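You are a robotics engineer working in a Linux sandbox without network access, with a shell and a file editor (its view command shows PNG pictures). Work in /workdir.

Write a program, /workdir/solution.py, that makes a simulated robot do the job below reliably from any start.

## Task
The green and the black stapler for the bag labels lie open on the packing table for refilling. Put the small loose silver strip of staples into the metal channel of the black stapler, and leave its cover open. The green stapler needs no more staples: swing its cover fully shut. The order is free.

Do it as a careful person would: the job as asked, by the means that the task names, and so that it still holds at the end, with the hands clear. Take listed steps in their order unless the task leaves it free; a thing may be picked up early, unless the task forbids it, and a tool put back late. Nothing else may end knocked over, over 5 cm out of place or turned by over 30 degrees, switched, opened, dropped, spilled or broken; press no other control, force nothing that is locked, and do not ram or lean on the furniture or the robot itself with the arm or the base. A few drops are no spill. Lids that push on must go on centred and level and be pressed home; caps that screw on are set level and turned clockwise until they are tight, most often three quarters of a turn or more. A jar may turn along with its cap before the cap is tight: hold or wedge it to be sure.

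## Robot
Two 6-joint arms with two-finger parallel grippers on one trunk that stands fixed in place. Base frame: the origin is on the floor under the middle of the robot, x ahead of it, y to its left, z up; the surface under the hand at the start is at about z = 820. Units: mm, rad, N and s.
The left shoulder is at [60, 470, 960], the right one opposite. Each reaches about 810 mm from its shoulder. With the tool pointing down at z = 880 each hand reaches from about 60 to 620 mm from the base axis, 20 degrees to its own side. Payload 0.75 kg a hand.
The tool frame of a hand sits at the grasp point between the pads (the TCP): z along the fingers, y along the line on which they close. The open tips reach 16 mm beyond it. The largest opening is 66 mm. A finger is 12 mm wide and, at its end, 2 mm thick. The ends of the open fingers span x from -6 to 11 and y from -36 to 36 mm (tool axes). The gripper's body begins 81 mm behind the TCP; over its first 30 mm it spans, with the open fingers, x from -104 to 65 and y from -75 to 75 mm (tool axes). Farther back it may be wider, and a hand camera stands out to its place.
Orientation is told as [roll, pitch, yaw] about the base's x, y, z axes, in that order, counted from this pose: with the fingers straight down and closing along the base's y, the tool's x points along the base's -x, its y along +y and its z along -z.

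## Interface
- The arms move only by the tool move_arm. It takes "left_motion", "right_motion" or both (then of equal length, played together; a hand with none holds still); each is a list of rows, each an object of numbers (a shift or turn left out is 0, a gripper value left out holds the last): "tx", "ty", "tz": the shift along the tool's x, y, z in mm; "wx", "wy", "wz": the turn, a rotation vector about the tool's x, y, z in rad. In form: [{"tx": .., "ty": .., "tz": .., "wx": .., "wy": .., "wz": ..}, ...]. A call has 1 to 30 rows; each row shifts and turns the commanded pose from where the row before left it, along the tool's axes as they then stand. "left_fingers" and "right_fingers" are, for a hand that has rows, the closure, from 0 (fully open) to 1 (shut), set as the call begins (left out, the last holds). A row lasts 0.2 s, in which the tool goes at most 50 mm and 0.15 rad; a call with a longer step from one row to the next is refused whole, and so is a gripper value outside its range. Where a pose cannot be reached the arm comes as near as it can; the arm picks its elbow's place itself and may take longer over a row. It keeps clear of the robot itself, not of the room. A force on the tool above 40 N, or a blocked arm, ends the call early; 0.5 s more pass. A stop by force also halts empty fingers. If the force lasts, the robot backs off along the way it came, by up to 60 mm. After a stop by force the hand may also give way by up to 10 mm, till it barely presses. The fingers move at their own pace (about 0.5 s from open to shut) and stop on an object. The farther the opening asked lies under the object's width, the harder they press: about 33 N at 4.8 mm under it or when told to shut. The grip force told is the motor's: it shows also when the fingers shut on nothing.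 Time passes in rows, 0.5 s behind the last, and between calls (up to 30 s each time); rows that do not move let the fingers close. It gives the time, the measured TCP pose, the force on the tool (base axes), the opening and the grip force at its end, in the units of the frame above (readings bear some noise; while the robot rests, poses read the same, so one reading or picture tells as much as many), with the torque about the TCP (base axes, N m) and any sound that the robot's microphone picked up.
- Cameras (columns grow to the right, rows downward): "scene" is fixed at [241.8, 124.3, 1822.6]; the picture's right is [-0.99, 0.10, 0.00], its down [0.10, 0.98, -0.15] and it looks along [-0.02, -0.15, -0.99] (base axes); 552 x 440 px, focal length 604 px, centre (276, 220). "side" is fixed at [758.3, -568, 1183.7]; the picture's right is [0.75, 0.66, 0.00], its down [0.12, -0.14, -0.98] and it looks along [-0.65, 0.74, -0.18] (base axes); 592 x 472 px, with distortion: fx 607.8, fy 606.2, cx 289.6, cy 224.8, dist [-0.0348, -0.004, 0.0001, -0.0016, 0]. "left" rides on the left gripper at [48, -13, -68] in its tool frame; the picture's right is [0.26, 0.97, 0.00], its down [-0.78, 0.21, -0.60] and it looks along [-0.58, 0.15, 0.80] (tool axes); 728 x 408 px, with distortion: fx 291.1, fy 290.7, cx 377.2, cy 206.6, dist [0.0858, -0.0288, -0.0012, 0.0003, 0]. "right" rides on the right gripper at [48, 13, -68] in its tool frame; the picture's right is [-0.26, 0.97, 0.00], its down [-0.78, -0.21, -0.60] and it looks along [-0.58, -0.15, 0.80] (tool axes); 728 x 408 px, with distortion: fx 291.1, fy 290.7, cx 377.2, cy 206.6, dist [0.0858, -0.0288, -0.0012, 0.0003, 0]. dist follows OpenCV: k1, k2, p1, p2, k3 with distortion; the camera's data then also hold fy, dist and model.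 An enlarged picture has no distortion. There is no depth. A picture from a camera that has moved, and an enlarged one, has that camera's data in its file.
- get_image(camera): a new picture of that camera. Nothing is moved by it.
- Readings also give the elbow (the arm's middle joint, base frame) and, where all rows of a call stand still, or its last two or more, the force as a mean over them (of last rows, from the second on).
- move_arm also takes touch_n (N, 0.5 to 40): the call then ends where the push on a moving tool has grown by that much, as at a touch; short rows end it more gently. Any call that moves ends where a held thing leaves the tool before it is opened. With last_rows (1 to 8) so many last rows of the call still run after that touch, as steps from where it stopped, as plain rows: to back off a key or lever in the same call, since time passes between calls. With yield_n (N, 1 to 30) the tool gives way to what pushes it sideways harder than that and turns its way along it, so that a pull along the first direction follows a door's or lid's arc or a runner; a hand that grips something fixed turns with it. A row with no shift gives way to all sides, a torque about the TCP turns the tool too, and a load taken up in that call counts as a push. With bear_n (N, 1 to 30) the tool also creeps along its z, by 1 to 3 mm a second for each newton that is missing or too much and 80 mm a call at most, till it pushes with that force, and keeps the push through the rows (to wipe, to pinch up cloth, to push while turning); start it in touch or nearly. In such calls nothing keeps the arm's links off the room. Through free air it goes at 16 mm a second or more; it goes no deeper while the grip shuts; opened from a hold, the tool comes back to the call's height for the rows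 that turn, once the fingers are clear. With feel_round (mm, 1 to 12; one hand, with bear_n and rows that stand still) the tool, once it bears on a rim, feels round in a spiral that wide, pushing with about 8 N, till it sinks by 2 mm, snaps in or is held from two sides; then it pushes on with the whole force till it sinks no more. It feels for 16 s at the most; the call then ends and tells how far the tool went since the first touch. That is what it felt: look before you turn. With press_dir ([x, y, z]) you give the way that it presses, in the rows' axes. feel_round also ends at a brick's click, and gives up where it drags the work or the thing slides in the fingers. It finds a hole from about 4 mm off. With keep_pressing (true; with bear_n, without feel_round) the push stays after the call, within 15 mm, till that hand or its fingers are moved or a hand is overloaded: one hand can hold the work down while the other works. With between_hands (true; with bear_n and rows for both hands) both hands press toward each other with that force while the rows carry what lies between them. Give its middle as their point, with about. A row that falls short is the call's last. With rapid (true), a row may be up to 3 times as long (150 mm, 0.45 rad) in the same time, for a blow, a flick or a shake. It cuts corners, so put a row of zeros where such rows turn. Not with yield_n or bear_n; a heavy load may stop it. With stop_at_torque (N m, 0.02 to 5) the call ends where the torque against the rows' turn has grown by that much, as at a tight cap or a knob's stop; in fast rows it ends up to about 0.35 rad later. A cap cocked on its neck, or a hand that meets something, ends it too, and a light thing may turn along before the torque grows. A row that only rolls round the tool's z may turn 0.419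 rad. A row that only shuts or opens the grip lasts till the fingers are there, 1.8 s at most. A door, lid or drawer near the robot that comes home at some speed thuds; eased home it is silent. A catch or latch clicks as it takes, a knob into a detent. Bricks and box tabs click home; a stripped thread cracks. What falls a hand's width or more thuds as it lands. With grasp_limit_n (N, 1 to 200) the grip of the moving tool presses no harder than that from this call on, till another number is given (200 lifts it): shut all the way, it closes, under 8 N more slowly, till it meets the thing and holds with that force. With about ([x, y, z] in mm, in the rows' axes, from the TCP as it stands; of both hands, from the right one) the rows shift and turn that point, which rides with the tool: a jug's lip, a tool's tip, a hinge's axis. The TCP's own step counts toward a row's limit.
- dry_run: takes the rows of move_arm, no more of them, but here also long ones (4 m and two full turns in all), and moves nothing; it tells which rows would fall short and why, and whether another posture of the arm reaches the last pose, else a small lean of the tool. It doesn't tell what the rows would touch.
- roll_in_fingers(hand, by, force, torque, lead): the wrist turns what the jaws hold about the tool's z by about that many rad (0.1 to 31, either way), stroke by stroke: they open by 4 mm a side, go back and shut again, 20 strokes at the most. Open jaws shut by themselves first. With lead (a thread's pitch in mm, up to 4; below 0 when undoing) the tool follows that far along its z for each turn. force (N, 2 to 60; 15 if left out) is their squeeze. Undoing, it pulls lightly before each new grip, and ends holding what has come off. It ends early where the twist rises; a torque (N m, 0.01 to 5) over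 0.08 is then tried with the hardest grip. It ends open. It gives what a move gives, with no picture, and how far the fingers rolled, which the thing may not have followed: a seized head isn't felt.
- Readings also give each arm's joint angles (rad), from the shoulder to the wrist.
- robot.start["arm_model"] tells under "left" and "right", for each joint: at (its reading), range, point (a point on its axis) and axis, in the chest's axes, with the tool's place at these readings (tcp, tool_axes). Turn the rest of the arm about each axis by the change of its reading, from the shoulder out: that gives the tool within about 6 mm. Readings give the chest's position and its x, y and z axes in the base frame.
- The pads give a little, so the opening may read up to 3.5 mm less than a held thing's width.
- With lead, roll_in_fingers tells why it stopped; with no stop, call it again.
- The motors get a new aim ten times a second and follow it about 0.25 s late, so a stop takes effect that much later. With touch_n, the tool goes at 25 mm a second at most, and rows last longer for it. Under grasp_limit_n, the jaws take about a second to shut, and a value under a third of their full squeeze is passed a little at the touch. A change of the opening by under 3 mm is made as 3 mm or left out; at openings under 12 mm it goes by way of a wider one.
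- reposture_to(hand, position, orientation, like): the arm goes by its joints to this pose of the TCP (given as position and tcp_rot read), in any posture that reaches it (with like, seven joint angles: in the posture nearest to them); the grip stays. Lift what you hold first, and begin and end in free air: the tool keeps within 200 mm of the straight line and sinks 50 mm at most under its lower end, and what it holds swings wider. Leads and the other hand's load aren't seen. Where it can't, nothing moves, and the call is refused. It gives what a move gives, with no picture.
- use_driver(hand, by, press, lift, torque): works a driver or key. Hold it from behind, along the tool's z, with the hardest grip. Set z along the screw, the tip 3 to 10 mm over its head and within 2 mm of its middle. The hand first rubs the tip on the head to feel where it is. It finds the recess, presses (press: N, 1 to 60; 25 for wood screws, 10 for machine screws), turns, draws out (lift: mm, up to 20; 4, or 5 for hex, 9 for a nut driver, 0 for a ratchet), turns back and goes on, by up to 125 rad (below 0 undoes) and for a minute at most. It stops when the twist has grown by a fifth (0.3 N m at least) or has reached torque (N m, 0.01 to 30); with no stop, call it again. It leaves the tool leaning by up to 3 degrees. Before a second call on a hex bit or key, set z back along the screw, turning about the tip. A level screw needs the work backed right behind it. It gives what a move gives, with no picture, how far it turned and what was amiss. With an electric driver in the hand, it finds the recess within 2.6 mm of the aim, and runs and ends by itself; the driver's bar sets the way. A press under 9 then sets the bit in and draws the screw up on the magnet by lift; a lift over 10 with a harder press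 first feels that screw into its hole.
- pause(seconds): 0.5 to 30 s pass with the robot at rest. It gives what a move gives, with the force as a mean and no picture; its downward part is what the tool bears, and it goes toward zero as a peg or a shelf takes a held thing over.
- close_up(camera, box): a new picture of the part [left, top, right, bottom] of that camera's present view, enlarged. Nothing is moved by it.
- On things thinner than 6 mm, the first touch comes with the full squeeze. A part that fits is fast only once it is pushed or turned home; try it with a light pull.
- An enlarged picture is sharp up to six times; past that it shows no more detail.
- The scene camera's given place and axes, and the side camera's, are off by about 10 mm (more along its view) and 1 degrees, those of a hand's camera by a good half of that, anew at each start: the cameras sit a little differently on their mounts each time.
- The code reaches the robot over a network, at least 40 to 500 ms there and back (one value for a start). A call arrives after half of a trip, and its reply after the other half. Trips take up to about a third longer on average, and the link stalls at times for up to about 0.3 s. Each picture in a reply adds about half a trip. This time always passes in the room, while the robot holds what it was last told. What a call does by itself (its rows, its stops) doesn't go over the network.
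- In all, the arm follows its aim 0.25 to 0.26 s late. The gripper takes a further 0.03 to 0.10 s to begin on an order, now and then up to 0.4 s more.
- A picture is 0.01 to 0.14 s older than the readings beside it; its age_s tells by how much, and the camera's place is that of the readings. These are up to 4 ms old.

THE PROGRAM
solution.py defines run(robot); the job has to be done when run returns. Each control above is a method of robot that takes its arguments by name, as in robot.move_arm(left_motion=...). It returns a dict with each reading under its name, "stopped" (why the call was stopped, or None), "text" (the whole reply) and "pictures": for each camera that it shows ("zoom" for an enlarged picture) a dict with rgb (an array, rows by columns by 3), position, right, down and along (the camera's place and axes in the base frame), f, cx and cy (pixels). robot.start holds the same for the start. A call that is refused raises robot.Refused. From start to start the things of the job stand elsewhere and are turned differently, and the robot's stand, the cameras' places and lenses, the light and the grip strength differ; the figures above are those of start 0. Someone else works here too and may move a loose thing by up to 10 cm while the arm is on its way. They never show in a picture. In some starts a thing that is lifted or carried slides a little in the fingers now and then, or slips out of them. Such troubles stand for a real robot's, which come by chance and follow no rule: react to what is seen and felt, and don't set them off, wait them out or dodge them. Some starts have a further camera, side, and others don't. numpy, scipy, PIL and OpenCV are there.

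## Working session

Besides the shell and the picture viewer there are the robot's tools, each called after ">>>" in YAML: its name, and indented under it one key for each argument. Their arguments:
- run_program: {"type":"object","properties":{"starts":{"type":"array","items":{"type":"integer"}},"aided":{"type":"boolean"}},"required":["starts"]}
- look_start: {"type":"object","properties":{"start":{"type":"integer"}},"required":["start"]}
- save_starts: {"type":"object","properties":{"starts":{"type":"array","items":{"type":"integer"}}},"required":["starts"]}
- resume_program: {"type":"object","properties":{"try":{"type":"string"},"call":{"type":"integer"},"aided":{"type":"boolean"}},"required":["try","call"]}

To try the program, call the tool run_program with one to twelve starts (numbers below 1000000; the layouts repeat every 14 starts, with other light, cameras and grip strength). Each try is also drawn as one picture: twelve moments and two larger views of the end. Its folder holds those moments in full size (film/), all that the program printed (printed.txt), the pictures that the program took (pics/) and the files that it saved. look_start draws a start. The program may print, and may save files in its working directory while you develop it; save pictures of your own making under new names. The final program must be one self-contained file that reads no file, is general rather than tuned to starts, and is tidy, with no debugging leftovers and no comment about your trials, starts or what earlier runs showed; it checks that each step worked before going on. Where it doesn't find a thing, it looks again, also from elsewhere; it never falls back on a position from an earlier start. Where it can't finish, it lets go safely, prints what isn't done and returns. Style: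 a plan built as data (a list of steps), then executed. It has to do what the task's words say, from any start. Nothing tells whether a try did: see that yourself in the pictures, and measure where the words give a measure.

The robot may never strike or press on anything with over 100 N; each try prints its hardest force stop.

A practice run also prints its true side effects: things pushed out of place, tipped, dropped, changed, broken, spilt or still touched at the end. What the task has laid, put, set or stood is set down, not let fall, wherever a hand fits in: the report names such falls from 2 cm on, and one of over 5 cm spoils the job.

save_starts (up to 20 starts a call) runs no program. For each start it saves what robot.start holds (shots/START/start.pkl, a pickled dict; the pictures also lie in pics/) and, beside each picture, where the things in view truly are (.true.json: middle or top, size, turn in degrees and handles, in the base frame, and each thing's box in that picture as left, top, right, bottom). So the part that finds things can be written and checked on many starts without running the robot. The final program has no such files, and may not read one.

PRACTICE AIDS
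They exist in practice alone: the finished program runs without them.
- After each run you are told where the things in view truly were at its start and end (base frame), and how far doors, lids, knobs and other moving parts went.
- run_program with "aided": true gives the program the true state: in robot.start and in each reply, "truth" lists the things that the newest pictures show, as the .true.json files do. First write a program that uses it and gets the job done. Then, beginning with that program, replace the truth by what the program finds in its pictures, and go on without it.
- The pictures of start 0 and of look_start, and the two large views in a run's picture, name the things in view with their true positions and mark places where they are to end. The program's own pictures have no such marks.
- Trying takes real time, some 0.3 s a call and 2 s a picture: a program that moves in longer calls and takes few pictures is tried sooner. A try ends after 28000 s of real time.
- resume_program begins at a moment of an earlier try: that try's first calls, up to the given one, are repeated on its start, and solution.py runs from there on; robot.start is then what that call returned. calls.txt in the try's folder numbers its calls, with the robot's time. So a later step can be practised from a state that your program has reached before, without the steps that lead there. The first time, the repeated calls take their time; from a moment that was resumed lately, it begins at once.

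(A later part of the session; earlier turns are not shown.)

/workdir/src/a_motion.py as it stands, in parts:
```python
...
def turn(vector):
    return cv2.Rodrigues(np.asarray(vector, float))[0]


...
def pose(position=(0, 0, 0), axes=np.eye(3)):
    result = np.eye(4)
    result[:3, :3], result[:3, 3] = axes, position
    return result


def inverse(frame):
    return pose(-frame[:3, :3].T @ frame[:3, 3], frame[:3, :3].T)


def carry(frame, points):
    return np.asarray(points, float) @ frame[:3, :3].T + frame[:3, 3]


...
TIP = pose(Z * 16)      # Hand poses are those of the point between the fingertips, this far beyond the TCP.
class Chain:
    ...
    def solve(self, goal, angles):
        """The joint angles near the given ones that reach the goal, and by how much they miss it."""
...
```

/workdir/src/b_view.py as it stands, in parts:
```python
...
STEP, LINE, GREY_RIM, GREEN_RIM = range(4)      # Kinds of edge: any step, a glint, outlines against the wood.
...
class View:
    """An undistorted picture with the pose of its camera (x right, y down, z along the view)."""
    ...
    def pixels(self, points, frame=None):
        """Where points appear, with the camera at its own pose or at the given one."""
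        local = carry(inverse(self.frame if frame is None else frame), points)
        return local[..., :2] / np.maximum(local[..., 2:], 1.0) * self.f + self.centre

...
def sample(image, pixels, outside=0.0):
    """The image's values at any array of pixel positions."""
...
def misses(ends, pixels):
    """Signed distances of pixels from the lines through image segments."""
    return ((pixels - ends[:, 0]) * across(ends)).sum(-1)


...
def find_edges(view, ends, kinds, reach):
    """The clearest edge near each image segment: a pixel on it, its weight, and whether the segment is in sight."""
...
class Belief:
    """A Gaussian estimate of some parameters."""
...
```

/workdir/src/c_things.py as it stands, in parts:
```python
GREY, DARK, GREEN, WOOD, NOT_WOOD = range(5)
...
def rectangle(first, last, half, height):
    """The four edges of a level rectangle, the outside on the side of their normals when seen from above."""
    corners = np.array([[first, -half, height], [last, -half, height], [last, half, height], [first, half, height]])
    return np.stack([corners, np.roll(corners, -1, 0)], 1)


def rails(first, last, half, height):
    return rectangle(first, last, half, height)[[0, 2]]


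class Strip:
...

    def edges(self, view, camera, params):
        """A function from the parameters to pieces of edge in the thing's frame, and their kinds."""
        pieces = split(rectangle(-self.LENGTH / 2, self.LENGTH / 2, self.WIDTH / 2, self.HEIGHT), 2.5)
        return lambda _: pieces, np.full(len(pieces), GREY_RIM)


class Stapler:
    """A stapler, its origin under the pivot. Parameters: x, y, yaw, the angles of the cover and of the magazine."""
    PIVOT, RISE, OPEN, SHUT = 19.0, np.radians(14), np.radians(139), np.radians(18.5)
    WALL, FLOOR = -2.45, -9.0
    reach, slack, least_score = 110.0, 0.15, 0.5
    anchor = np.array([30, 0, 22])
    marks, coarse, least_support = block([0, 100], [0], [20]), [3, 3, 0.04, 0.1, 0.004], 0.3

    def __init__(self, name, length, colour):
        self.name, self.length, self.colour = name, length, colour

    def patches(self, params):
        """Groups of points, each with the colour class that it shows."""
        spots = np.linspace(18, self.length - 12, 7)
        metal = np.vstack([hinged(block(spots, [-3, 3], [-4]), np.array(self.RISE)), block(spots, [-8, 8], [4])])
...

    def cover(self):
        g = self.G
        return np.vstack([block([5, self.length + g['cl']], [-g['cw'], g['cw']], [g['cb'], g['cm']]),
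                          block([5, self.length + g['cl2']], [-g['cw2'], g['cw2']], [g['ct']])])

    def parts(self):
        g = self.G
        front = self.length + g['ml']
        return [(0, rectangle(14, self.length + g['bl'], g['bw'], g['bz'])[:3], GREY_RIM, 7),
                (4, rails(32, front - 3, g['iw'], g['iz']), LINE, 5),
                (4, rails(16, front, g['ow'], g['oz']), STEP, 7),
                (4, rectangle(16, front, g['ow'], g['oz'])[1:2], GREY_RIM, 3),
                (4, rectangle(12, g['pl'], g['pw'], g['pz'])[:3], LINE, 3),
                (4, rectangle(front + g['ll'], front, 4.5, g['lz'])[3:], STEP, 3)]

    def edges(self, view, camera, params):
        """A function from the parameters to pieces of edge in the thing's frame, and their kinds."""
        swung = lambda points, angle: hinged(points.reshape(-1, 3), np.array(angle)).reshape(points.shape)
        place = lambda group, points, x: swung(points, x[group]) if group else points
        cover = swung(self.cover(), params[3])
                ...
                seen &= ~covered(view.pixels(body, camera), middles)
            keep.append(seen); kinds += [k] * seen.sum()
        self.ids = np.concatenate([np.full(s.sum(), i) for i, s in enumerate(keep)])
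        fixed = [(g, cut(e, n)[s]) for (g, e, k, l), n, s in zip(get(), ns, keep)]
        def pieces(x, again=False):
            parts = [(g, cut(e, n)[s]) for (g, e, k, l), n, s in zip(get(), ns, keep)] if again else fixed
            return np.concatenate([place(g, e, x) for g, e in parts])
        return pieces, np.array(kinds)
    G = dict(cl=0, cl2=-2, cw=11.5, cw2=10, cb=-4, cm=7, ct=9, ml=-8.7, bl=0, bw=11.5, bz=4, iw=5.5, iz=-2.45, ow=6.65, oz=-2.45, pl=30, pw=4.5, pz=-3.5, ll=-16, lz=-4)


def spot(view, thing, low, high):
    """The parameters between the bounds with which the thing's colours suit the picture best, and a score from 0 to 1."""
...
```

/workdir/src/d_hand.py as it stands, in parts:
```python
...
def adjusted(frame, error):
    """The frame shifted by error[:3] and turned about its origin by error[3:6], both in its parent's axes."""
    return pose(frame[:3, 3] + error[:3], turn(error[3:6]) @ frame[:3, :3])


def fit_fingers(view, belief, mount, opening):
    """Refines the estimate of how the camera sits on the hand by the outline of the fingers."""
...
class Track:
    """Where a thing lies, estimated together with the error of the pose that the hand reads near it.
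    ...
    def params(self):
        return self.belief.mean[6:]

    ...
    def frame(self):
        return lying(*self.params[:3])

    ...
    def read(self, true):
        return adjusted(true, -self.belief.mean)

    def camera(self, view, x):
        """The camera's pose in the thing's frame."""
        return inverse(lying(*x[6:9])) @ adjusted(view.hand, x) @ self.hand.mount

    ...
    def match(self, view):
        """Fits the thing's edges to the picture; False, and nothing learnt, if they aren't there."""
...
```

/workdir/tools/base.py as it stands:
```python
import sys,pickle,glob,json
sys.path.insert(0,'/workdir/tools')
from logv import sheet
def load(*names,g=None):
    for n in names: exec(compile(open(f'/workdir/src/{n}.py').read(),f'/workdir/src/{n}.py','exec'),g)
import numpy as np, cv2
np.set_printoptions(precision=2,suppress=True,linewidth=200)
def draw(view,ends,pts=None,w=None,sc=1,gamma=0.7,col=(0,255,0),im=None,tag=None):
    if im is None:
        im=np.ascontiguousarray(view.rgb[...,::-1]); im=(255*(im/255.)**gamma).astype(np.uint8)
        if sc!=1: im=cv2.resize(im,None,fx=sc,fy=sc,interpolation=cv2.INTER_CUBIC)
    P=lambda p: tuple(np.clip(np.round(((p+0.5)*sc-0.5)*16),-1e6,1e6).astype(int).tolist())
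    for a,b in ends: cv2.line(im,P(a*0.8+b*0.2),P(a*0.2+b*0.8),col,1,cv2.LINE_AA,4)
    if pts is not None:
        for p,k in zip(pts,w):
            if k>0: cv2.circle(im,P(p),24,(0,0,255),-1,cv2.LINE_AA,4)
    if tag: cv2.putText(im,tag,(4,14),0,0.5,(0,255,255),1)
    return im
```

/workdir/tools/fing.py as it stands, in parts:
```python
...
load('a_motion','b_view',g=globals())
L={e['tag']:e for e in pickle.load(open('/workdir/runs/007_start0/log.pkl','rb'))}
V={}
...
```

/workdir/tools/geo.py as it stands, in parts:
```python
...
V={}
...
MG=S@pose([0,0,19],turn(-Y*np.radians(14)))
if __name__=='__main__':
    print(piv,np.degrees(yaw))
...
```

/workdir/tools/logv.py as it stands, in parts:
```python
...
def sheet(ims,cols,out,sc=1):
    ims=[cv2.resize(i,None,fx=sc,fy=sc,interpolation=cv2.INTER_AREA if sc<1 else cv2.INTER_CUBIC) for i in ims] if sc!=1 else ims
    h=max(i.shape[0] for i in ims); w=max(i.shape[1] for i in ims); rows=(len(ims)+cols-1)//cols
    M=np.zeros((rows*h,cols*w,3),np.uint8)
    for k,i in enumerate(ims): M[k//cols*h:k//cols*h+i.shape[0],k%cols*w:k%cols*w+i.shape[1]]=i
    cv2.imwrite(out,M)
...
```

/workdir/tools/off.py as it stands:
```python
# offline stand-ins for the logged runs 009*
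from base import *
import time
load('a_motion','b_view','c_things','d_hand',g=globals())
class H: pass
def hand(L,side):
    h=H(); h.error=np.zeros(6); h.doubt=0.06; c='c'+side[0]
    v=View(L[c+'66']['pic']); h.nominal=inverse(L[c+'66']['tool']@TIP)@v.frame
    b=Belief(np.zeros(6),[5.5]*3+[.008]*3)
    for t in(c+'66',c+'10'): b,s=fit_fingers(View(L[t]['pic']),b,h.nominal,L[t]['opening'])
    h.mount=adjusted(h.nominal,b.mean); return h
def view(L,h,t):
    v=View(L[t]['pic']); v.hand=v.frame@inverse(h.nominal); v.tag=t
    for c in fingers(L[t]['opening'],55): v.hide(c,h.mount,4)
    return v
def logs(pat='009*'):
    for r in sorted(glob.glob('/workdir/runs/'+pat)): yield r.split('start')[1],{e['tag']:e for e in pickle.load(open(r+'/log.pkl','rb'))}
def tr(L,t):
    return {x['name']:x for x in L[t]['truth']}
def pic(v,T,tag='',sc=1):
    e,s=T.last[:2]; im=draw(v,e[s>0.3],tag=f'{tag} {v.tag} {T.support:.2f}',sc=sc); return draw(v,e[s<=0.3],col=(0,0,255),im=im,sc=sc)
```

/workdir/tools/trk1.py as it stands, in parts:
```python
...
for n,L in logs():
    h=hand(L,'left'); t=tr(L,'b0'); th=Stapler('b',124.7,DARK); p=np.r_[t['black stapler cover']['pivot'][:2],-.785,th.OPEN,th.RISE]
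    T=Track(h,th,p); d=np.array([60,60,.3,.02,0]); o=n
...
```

View /workdir/view/m.png

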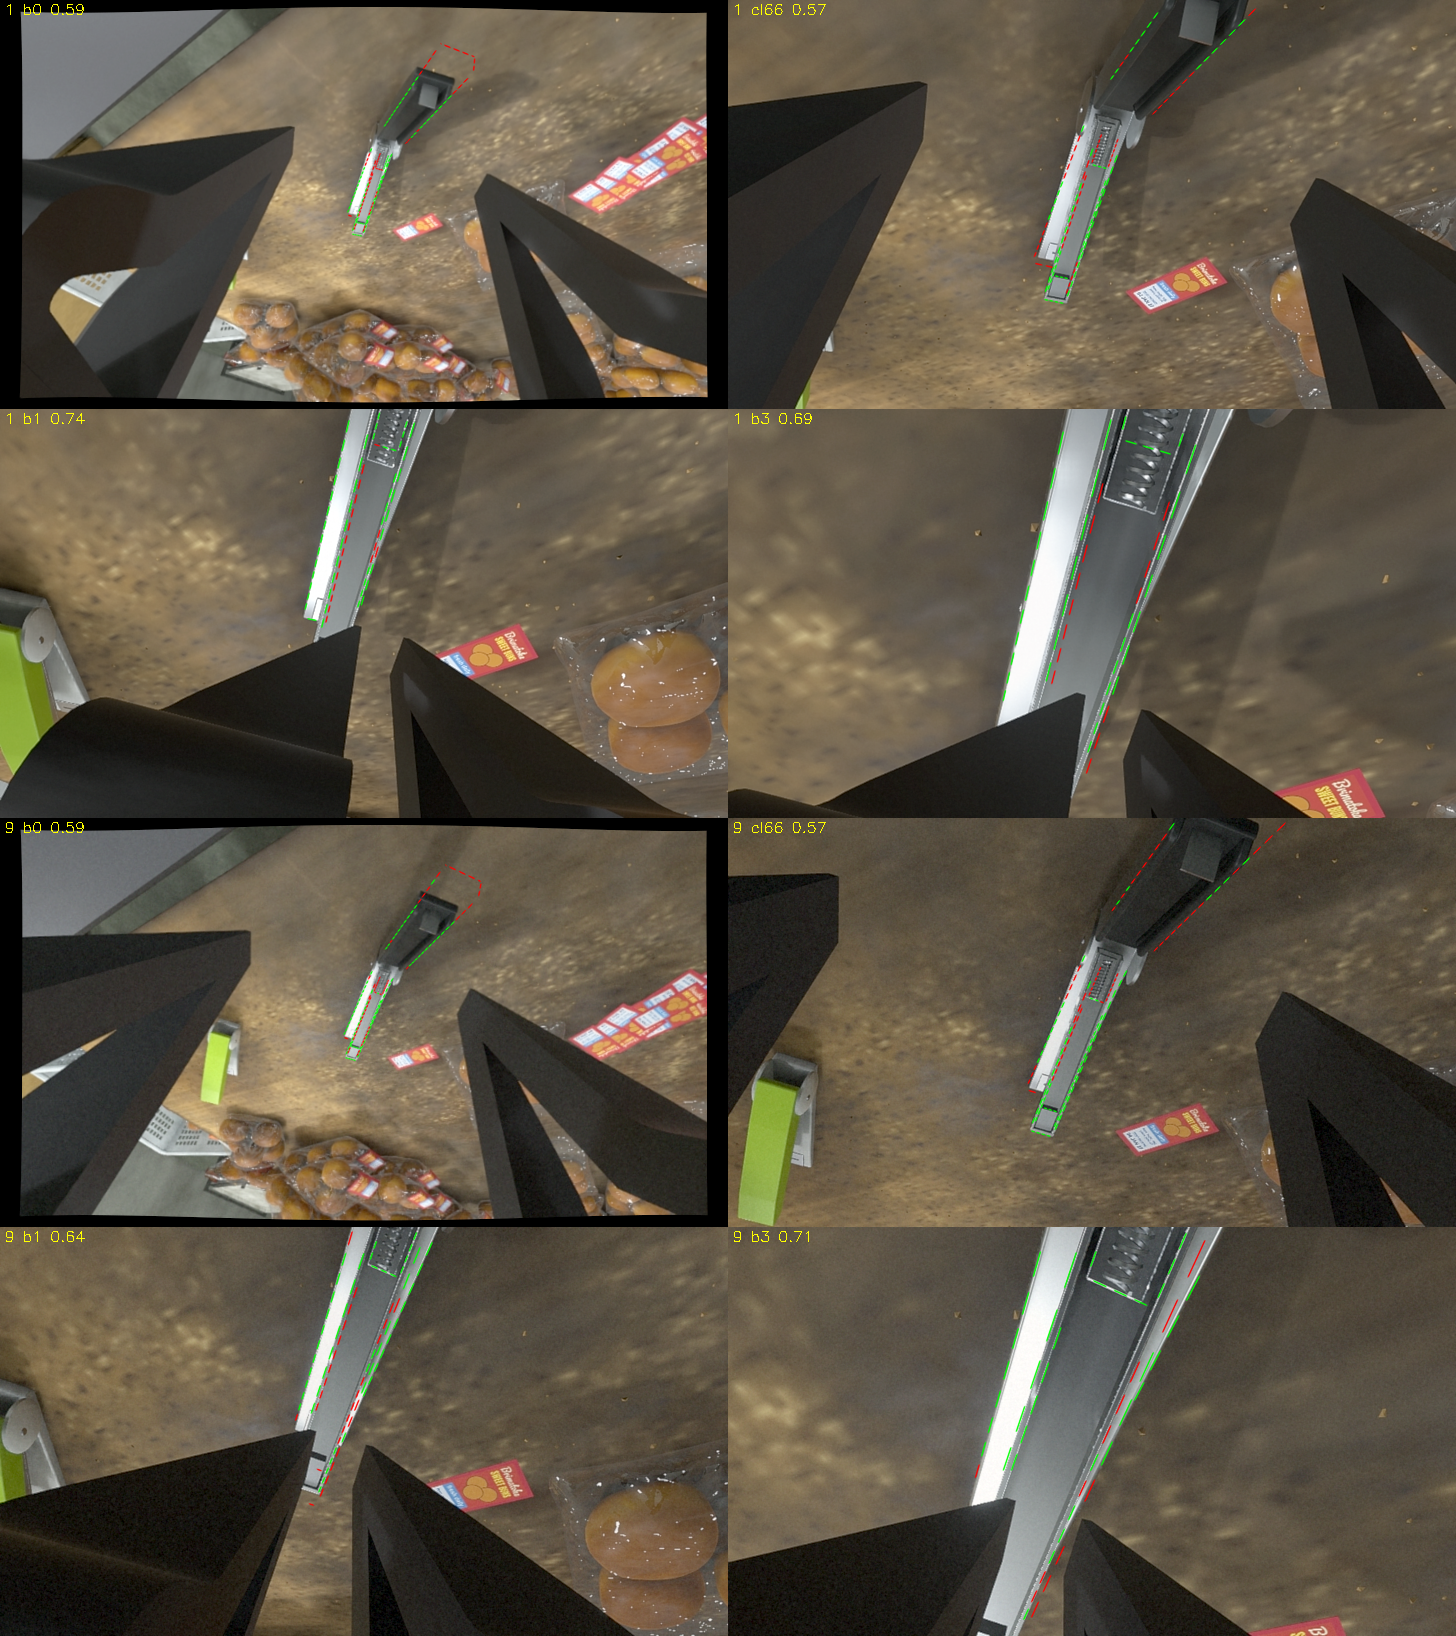

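```bash
cd /workdir/tools; cat > sect.py <<'E'
from geo import *
load('c_things',g=globals())
tags=[t for t in V if t[0]=='b' and (t.endswith('z') or t in('b0','b1','b5','b6'))]
def section(T,s0,s1,v0,v1,n0,n1,k,tags=tags,side=False):
    vs,ns=np.meshgrid(np.arange(v0*k,v1*k)/k,np.arange(n1*k,n0*k,-1)/k); acc=0
    for t in tags:
        v=V[t]; im=0; cnt=0
        for s in np.linspace(s0,s1,15):
            P=np.dstack([vs,vs*0+s,ns]) if side else np.dstack([vs*0+s,vs,ns])
            im=im+sample(v.soft,v.pixels(carry(T,P)),np.nan)
        g=np.log(im); gy,gx=np.gradient(g,axis=(0,1)); sc=v.f/np.linalg.norm(T[:3,3]-v.frame[:3,3])
        m=np.nan_to_num(np.sqrt((gx**2+gy**2).sum(-1))*k/sc)
        # ridge of the gradient magnitude
        l=-cv2.Laplacian(cv2.GaussianBlur(m.astype(np.float32),(0,0),0.5*k/sc),-1)*(k/sc)**2
        acc=acc+np.clip(l/0.08,0,1)
    im=cv2.cvtColor((255*np.clip(acc/acc.max(),0,1)**1.2).astype(np.uint8),cv2.COLOR_GRAY2BGR)
    for x in range(v0,v1):
        cv2.line(im,((x-v0)*k,0),((x-v0)*k,14 if x%5==0 else 6),(0,255,255),1)
        if x%5==0: cv2.putText(im,str(x),((x-v0)*k+2,26),0,.45,(0,255,255),1)
    for y in range(n0,n1):
        cv2.line(im,(0,(n1-y)*k),(14 if y%5==0 else 6,(n1-y)*k),(0,255,255),1)
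        if y%5==0: cv2.putText(im,str(y),(16,(n1-y)*k+4),0,.45,(0,255,255),1)
    return im
CV=S@pose([0,0,19],turn(-Y*np.radians(139)))
sheet([section(MG,70,95,-15,15,-15,5,24),section(S,75,105,-15,15,-5,15,24),section(CV,25,60,-15,15,-10,14,24),section(MG,14,27,-15,15,-15,5,24)],2,'../view/m.png')
print([ (t,carry(inverse(S),V[t].frame[:3,3]).round().tolist()) for t in tags if t.endswith('z')])
E
python3 sect.py
```

```text
[('b0z', [-35.0, -33.0, 267.0]), ('b1z', [-88.0, -31.0, 192.0]), ('b2z', [-30.0, -111.0, 194.0]), ('b3z', [88.0, -132.0, 192.0]), ('b4z', [78.0, -138.0, 197.0]), ('b5z', [-27.0, -126.0, 156.0]), ('b6z', [-74.0, 90.0, 159.0]), ('b7z', [24.0, 185.0, 154.0]), ('b8z', [15.0, 125.0, 233.0]), ('b9z', [-60.0, -28.0, 180.0]), ('b10z', [-61.0, -22.0, 119.0]), ('b11z', [-45.0, -15.0, 87.0])]
```

View /workdir/view/m.png

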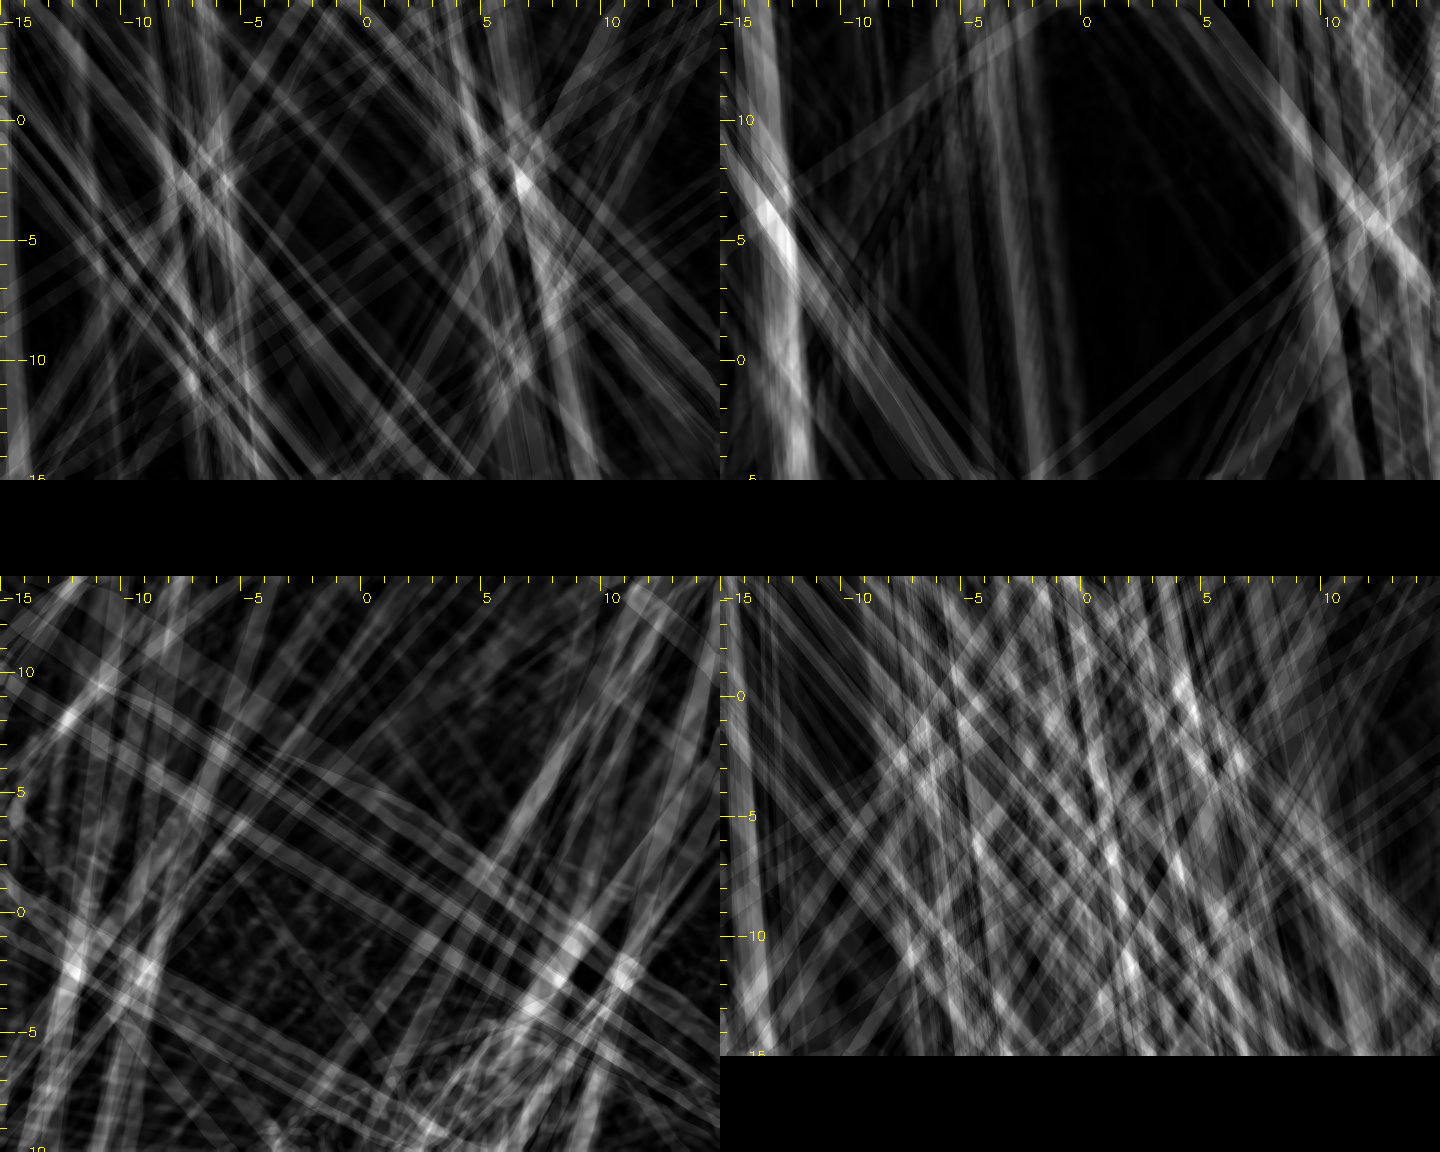

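```bash
cd /workdir/tools; cat > orth.py <<'E'
from geo import *
def ortho(t,T,z,x0=-15,x1=135,y0=-16,y1=16,k=6,side=False,g=0.6):
    xs,ys=np.meshgrid(np.arange(x0*k,x1*k)/k,np.arange(y1*k,y0*k,-1)/k)
    P=np.dstack([xs,xs*0+z,ys]) if side else np.dstack([xs,ys,xs*0+z])
    im=sample(V[t].rgb[...,::-1].copy(),V[t].pixels(carry(T,P))); im=(255*(im/255.)**g).astype(np.uint8).copy()
    for x in range(-10,x1,5):
        cv2.line(im,((x-x0)*k,0),((x-x0)*k,8),(0,255,255),1)
        if x%10==0: cv2.putText(im,str(x),((x-x0)*k+2,20),0,.4,(0,255,255),1)
    for y in range(y0,y1): cv2.line(im,(0,(y1-y)*k),(24 if y==0 else 14 if y%5==0 else 6,(y1-y)*k),(0,255,255),1)
    cv2.putText(im,t,(30,40),0,.6,(0,255,255),1); return im
CV=S@pose([0,0,19],turn(-Y*np.radians(139)))
if __name__=='__main__':
  sheet([ortho('b0',CV,-2.5),ortho('b6',CV,-2.5),ortho('b6',CV,11.4,side=True),ortho('b7z',S,12.4,y0=-2,y1=30,side=True),ortho('b3z',S,-12.6,y0=-2,y1=30,side=True),ortho('b3z',S,5.5),ortho('b7z',S,5.5),ortho('b10z',MG,-2.5),ortho('b8z',MG,-2.5),ortho('b3z',MG,-2.5)],2,'../view/m.png')
E
python3 orth.py
```

```text
(no output)
```

View /workdir/view/m.png

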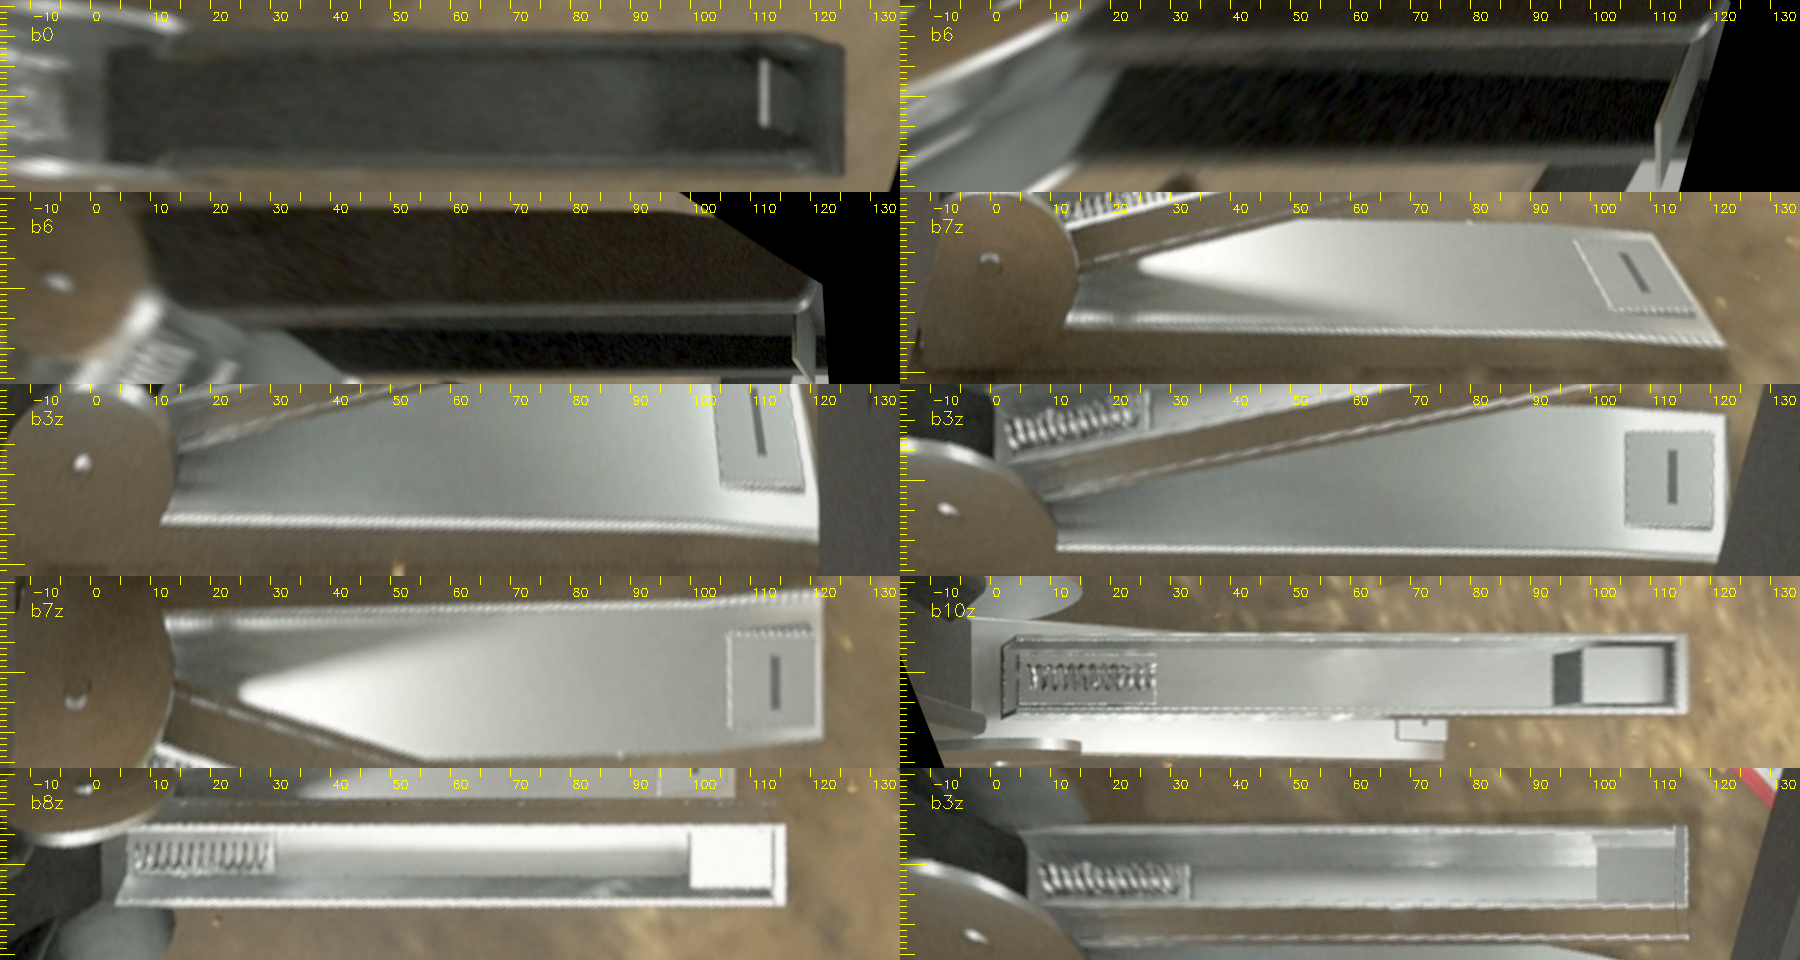

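```bash
cd /workdir; python3 - <<'E'
p='src/c_things.py'; s=open(p).read()
a=s.index('    def cover(self):'); b=s.index('    def edges(self, view, camera, params):\n        """A function from the parameters to pieces of edge in the thing\'s frame, and their kinds."""\n        swung')
s=s[:a]+'''    def cover(self):
        g, L = self.G, self.length
        half = np.array([[5, g['cw'], g['cb']], [L + g['c1'], g['cw'], g['cb']], [L + g['c2'], g['cw'], g['c2z']], [L + g['c3'], g['cw'], g['c3z']],
                         [L + g['c4'], g['cw'], g['ct']], [5, g['cw'], g['ct']]])
        return np.vstack([half, half * [1, -1, 1]])

    def parts(self):
        g, L = self.G, self.length
        front = L + g['ml']
        side = np.array([[16, -g['bw'], g['bz0']], [L - 24, -g['bw'], g['bz1']], [L + g['bl'], -g['bw'], g['bz2']]])
        base = np.vstack([side, side[::-1] * [1, -1, 1]])
        return [(0, np.stack([base[:-1], base[1:]], 1), GREY_RIM, 7),
                (4, rails(32, front - 3, g['iw'], g['iz']), LINE, 5),
                (4, rails(16, front, g['ow'], g['oz']), STEP, 7),
                (4, rectangle(16, front, g['ow'], g['oz'])[1:2], GREY_RIM, 3),
                (4, rectangle(12, g['pl'], g['pw'], g['pz'])[:3], LINE, 3),
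                (4, rectangle(front + g['ll'], front, 4.5, g['lz'])[3:], STEP, 3)]

'''+s[b:]
a=s.index('    G = dict('); b=s.index('\n',a)
s=s[:a]+"    G = dict(cw=11.4, cb=-2.5, c1=-7, c2=-3, c2z=1, c3=-4, c3z=6, c4=-25, ct=9, ml=-8.7, bl=-2.5, bw=12.4, bz0=7, bz1=5, bz2=3.5, iw=5.5, iz=-2.5, ow=6.95, oz=-2.5, pl=30.3, pw=4.4, pz=-7.4, ll=-15.4, lz=-4)"+s[b:]
s=s.replace("[3, 3, 0.04, 0.1, 0.004]","[3, 3, 0.04, 0.02, 0.004]")
open(p,'w').write(s)
E
cat > tools/gfit.py <<'E'
from off import *
from scipy.sparse import lil_matrix
keys=list(Stapler.G); G0=np.array([Stapler.G[k] for k in keys],float)
def collect():
    items=[]
    L={e['tag']:e for e in pickle.load(open('/workdir/runs/007_start0/log.pkl','rb'))}; F=pickle.load(open('/workdir/runs/007_start0/frames.pkl','rb'))
    import geo
    h=H(); h.nominal=inverse(L['f66']['tool']@TIP)@View(L['f66']['pic']).frame; b=Belief(np.zeros(6),[5.5]*3+[.008]*3)
    for t in('f66','f13z0'): b,s=fit_fingers(View(L[t]['pic']),b,h.nominal,L[t]['opening'])
    h.mount=adjusted(h.nominal,b.mean)
    for t in [f'b{i}z' for i in range(12)]+['b0','b1','b6']:
        v=view(L,h,t); items.append(dict(v=v,th=Stapler('b',124.7,DARK),cam=inverse(geo.S@pose([0,-.25,.5]))@geo.V[t].frame,p=np.r_[0,0,0,Stapler.OPEN,Stapler.RISE],sd=[.3,.3,.3,.002,.002,.002,.003]))
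    return items
def add009(items):
    for n,L in logs():
        h=hand(L,'left'); t=tr(L,'b0'); th=Stapler('b',124.7,DARK); p=np.r_[t['black stapler cover']['pivot'][:2],-.785,th.OPEN,th.RISE]
        T=Track(h,th,p); d=np.array([60,60,.3,.02,0])
        for k,tag in enumerate(('b0','cl66','b1','b2','b3')):
            v=view(L,h,tag); ok=T.spot(v,p-d,p+d) if k==0 else T.match(v); v.tag=n+tag
            items.append(dict(v=v,th=Stapler('b',124.7,DARK),cam=T.camera(v,T.belief.mean),p=T.params.copy(),sd=[3,3,3,.02,.02,.02,.01]))
def setG(g): Stapler.G=dict(zip(keys,g))
def place(it,y,again=True):
    p=it['p'].copy(); p[3]+=y[6]; c=it['cam']; D=pose(y[:3],turn(y[3:6]))
    return it['v'].pixels(it['pieces'](p,again),pose([50,0,20])@D@pose([-50,0,-20])@c)
def fit(items,reaches=(2.5,1.5,1.2)):
    g=np.array([Stapler.G[k] for k in keys],float); Y=np.zeros((len(items),7)); K=len(keys)
    for reach in reaches:
        setG(g)
        for it,y in zip(items,Y):
            it['pieces'],it['kinds']=it['th'].edges(it['v'],it['cam'],it['p']); it['obs']=find_edges(it['v'],place(it,y),it['kinds'],reach)
        for gn in range(4):
            Hs=np.zeros((K+7*len(items),)*2); bs=np.zeros(len(Hs)); Hs[:K,:K]=np.eye(K); bs[:K]=g-G0
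            for i,(it,y) in enumerate(zip(items,Y)):
                def f(z): setG(z[:K]); return misses(place(it,z[K:]),it['obs'][0])/0.5
                z=np.r_[g,y]; r=f(z); J=np.array([(f(z+1e-4*e)-r)/1e-4 for e in np.eye(K+7)]).T; w=it['obs'][1]**2/(1+r**2)*0.3
                ix=np.r_[:K,K+7*i:K+7*i+7]; Hs[np.ix_(ix,ix)]+=J.T@(J*w[:,None]); bs[ix]+=J.T@(w*r)
                sd=np.array(it['sd']); Hs[ix[K:],ix[K:]]+=1/sd**2; bs[ix[K:]]+=y/sd**2; it['r']=r*.5
            d=np.linalg.solve(Hs,-bs); g=g+d[:K]; Y+=d[K:].reshape(-1,7)
        setG(g)
    for it,y in zip(items,Y): it['y']=y
    sd=np.sqrt(np.diag(np.linalg.inv(Hs)))[:K]
    print(', '.join(f'{k}={x:.2f}' for k,x in zip(keys,g))); print(sd)
    for j in range(7):
        r=np.concatenate([it['r'][(it['th'].ids==j)&(it['obs'][1]>.5)] for it in items]); n=sum(((it['th'].ids==j)&it['obs'][2]).sum() for it in items)
        print(j,n,len(r),np.median(abs(r)).round(2),(abs(r)<1).sum()/n)
def shows(items,tags,sc=1):
    ims=[]
    for it in items:
        if it['v'].tag in tags:
            e=place(it,it['y']); ok=(abs(it['r'])<1.2)&(it['obs'][1]>.3); im=draw(it['v'],e[ok],tag=it['v'].tag,sc=sc); ims.append(draw(it['v'],e[~ok&it['obs'][2]],col=(0,0,255),im=im,sc=sc))
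    return ims
if __name__=='__main__':
    items=collect(); fit(items); add009(items); fit(items,(2,1.2))
    sheet(shows(items,['b0','b7z','b11z','b2z','1cl66','1b3','9b1','9b3']),2,'/workdir/view/m.png')
E
cd tools; time python3 gfit.py
```

```text
cw=10.93, cb=-2.42, c1=-7.08, c2=-3.14, c2z=1.09, c3=-3.70, c3z=6.27, c4=-24.98, ct=9.16, ml=-8.63, bl=-1.77, bw=12.33, bz0=6.32, bz1=5.28, bz2=3.82, iw=6.09, iz=-3.13, ow=6.81, oz=-3.06, pl=29.36, pw=3.88, pz=-6.95, ll=-15.56, lz=-4.67
[0.12 0.21 0.98 0.69 0.96 0.58 0.73 1.   0.28 0.13 0.25 0.04 0.2  0.2  0.26 0.03 0.14 0.02 0.14 0.13 0.06 0.18 0.12 0.19]
0 322 322 0.22 0.9006211180124224
1 480 367 0.25 0.70625
2 419 416 0.22 0.9045346062052506
3 70 70 0.09 1.0
4 225 152 0.9 0.36444444444444446
5 45 45 0.08 1.0
6 183 140 0.36 0.6338797814207651
cw=10.55, cb=-2.78, c1=-7.20, c2=-3.06, c2z=1.25, c3=-3.78, c3z=6.54, c4=-24.94, ct=9.36, ml=-8.61, bl=-1.82, bw=12.30, bz0=6.44, bz1=5.06, bz2=3.88, iw=6.04, iz=-3.10, ow=6.82, oz=-3.06, pl=29.34, pw=4.18, pz=-7.15, ll=-15.57, lz=-4.68
[0.11 0.2  0.89 0.65 0.86 0.52 0.55 0.99 0.28 0.12 0.25 0.02 0.18 0.2  0.26 0.02 0.14 0.02 0.14 0.12 0.02 0.18 0.11 0.19]
0 983 977 0.28 0.8687690742624619
1 1263 869 0.29 0.5977830562153602
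2 1107 1090 0.36 0.7904245709123758
3 146 143 0.09 0.9794520547945206
4 577 420 0.59 0.43674176776429807
5 97 88 0.09 0.9072164948453608
6 539 461 0.43 0.6493506493506493
real	0m23.633s
user	0m30.831s
sys	0m1.278s
```

View /workdir/view/m.png

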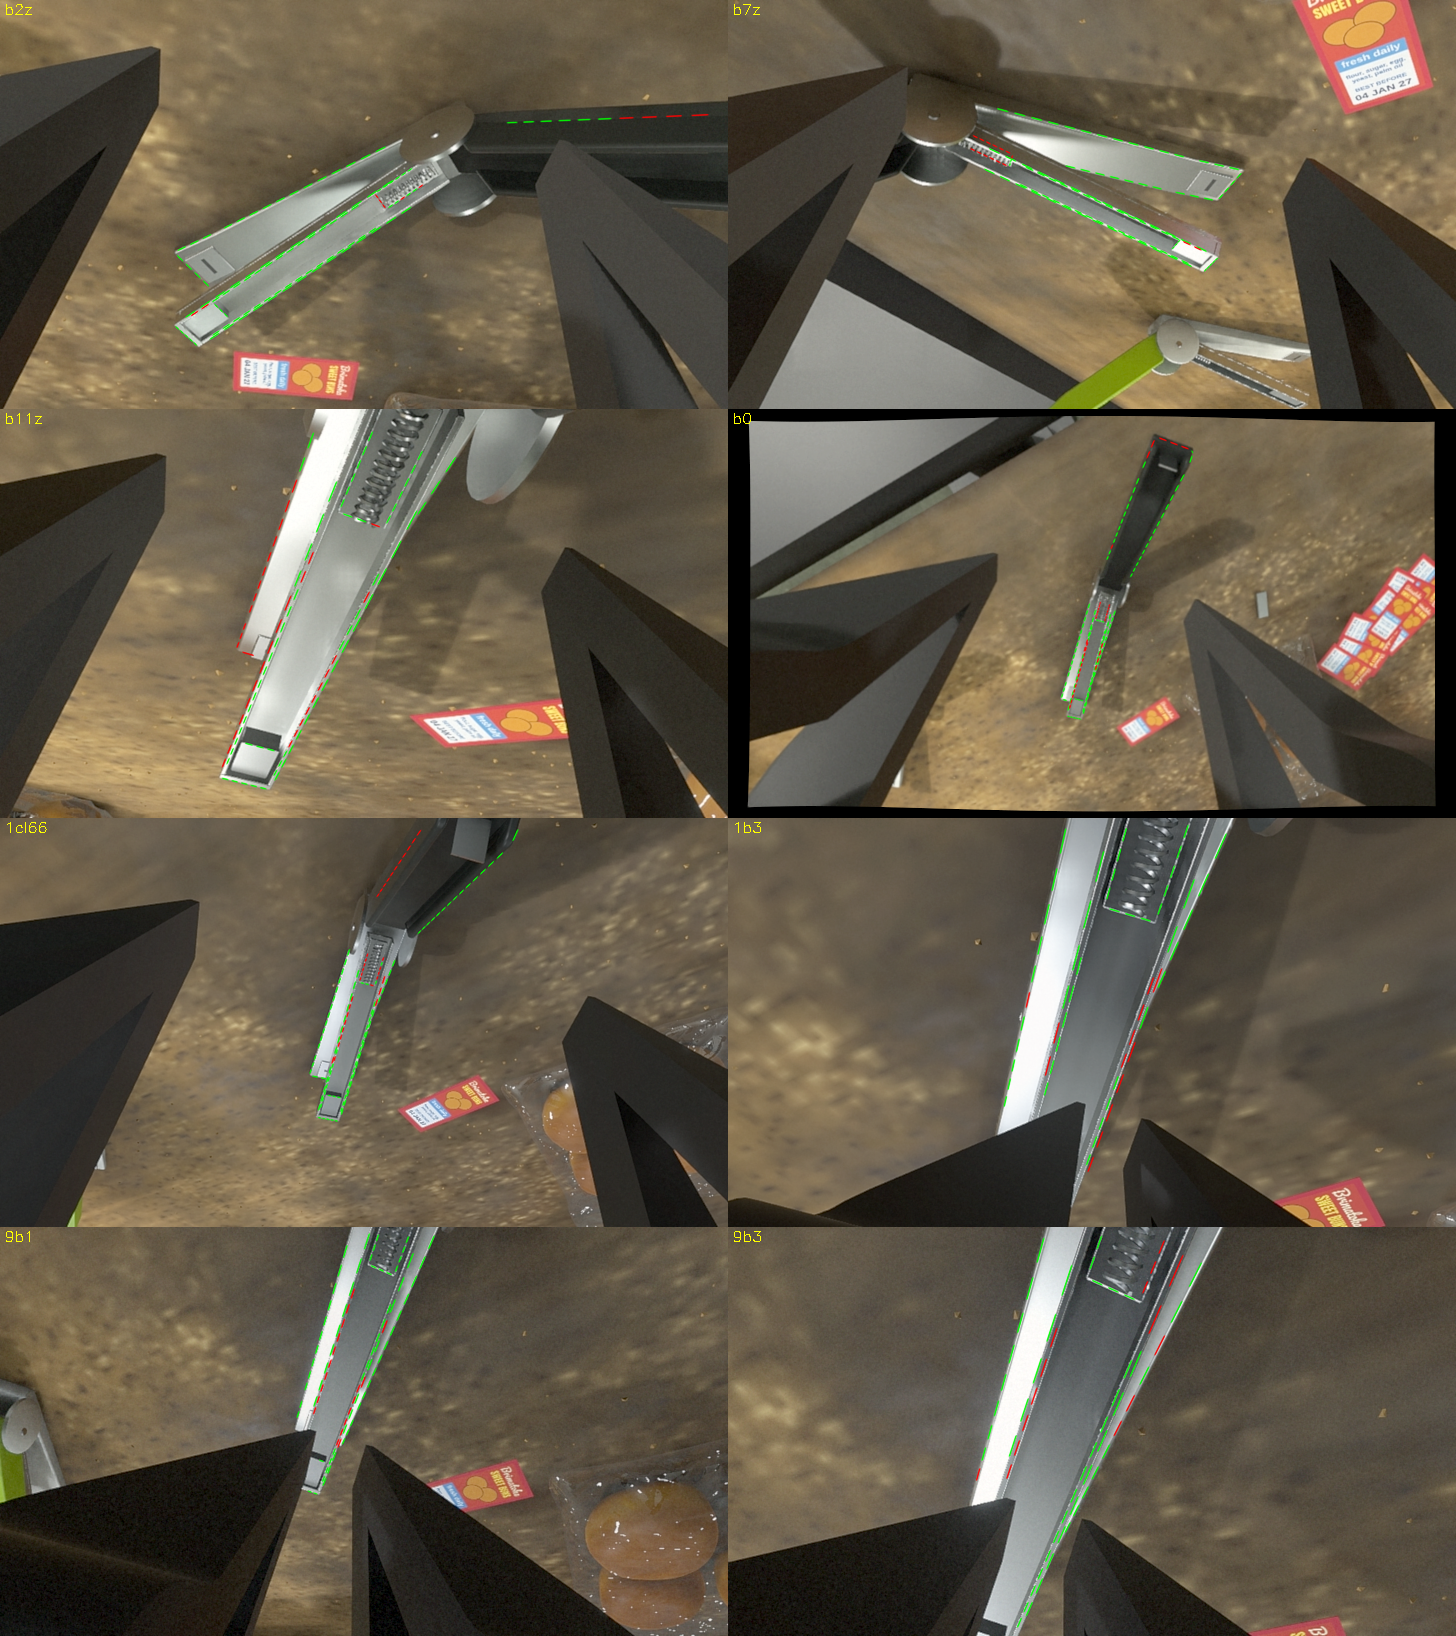

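```bash
cd /workdir; python3 - <<'E'
p='src/c_things.py'; s=open(p).read()
a=s.index('    def cover(self):'); b=s.index('    def parts(self)')
s=s[:a]+'''    def cover(self):
        g, L = self.G, self.length
        half = np.array([[5, g['cw'], g['cb']], [L + g['c1'], g['cw'], g['cb']], [L + g['c2'], g['cw'], g['c2z']], [L + g['c3'], g['cw2'], g['c3z']],
                         [L + g['c4'], g['cw2'], g['ct']], [5, g['cw2'], g['ct0']]])
        return np.vstack([half, half * [1, -1, 1]])

'''+s[b:]
a=s.index('    G = dict('); b=s.index('\n',a)
s=s[:a]+"    G = dict(cw=11.4, cw2=11, cb=-2.5, c1=-7, c2=-3, c2z=1, c3=-4, c3z=9, c4=-25, ct=12.5, ct0=12, ml=-8.6, bl=-1.8, bw=12.3, bz0=6.5, bz1=5.2, bz2=3.8, iw=5.9, iz=-3, ow=6.85, oz=-3, pl=29.4, pw=4.3, pz=-7.2, ll=-15.5, lz=-4.6)"+s[b:]
open(p,'w').write(s)
E
cat > tools/trk2.py <<'E'
from gfit import *
def addgreen(items,verbose=True):
  for n,L in logs():
    h=hand(L,'right'); th=Stapler('g',105.3,GREEN); T=None
    for tag in ('g0o','g0p','g0r','g1o','g1p','g1r','g2o'):
        t=tr(L,tag)
        if 'green stapler cover' not in t: print(n,tag,'none'); continue
        c=t['green stapler cover']; p=np.r_[c['pivot'][:2],np.arctan2(c['axis'][1],c['axis'][0])+np.pi/2,np.radians(c['now']+14),th.RISE]
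        if T is None: T=Track(h,th,p)
        d=np.array([40,40,.3,.05,0]); v=view(L,h,tag); v.tag=n+tag
        ok=T.spot(v,p-d,p+d) if tag[-1]!='p' else T.match(v)
        if verbose: print(v.tag,ok,f'{T.score:.2f} {T.support:.2f}',T.belief.mean[:3].round(1),np.degrees(T.belief.mean[3:6]).round(1),(T.params[:2]-p[:2]).round(1),np.degrees(T.params[2:]-p[2:]).round(1))
        if ok: items.append(dict(v=v,th=Stapler('g',105.3,GREEN),cam=T.camera(v,T.belief.mean),p=T.params.copy(),sd=[3,3,3,.02,.02,.02,.01]))
if __name__=='__main__':
    items=collect(); addgreen(items,False); fit(items,(3,2,1.5))
    ims=shows(items,['1g0o','1g0p','1g0r','1g1o','1g1p','1g1r','1g2o','9g2o'],2)
    sheet([im[60:560,400:1150] for im in ims],2,'/workdir/view/m.png')
E
cd tools; time python3 trk2.py
```

```text
cw=11.09, cw2=11.04, cb=-2.36, c1=-7.90, c2=-2.79, c2z=1.84, c3=-3.78, c3z=9.34, c4=-25.06, ct=12.66, ct0=12.63, ml=-8.66, bl=-1.97, bw=12.42, bz0=6.44, bz1=5.39, bz2=3.93, iw=6.08, iz=-3.09, ow=6.80, oz=-3.00, pl=29.42, pw=4.16, pz=-7.48, ll=-15.54, lz=-4.67
[0.07 0.08 0.15 0.56 0.39 0.56 0.28 0.28 0.87 0.21 0.35 0.11 0.2  0.03 0.19 0.19 0.23 0.03 0.13 0.02 0.12 0.12 0.04 0.18 0.12 0.19]
0 1049 1017 0.22 0.888465204957102
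1 1053 613 0.3 0.50332383665717
2 981 955 0.33 0.7594291539245668
3 200 164 0.1 0.765
4 530 301 1.26 0.23962264150943396
5 117 66 0.11 0.5384615384615384
6 1333 1218 0.26 0.7801950487621906
real	0m35.953s
user	0m40.531s
sys	0m1.899s
```

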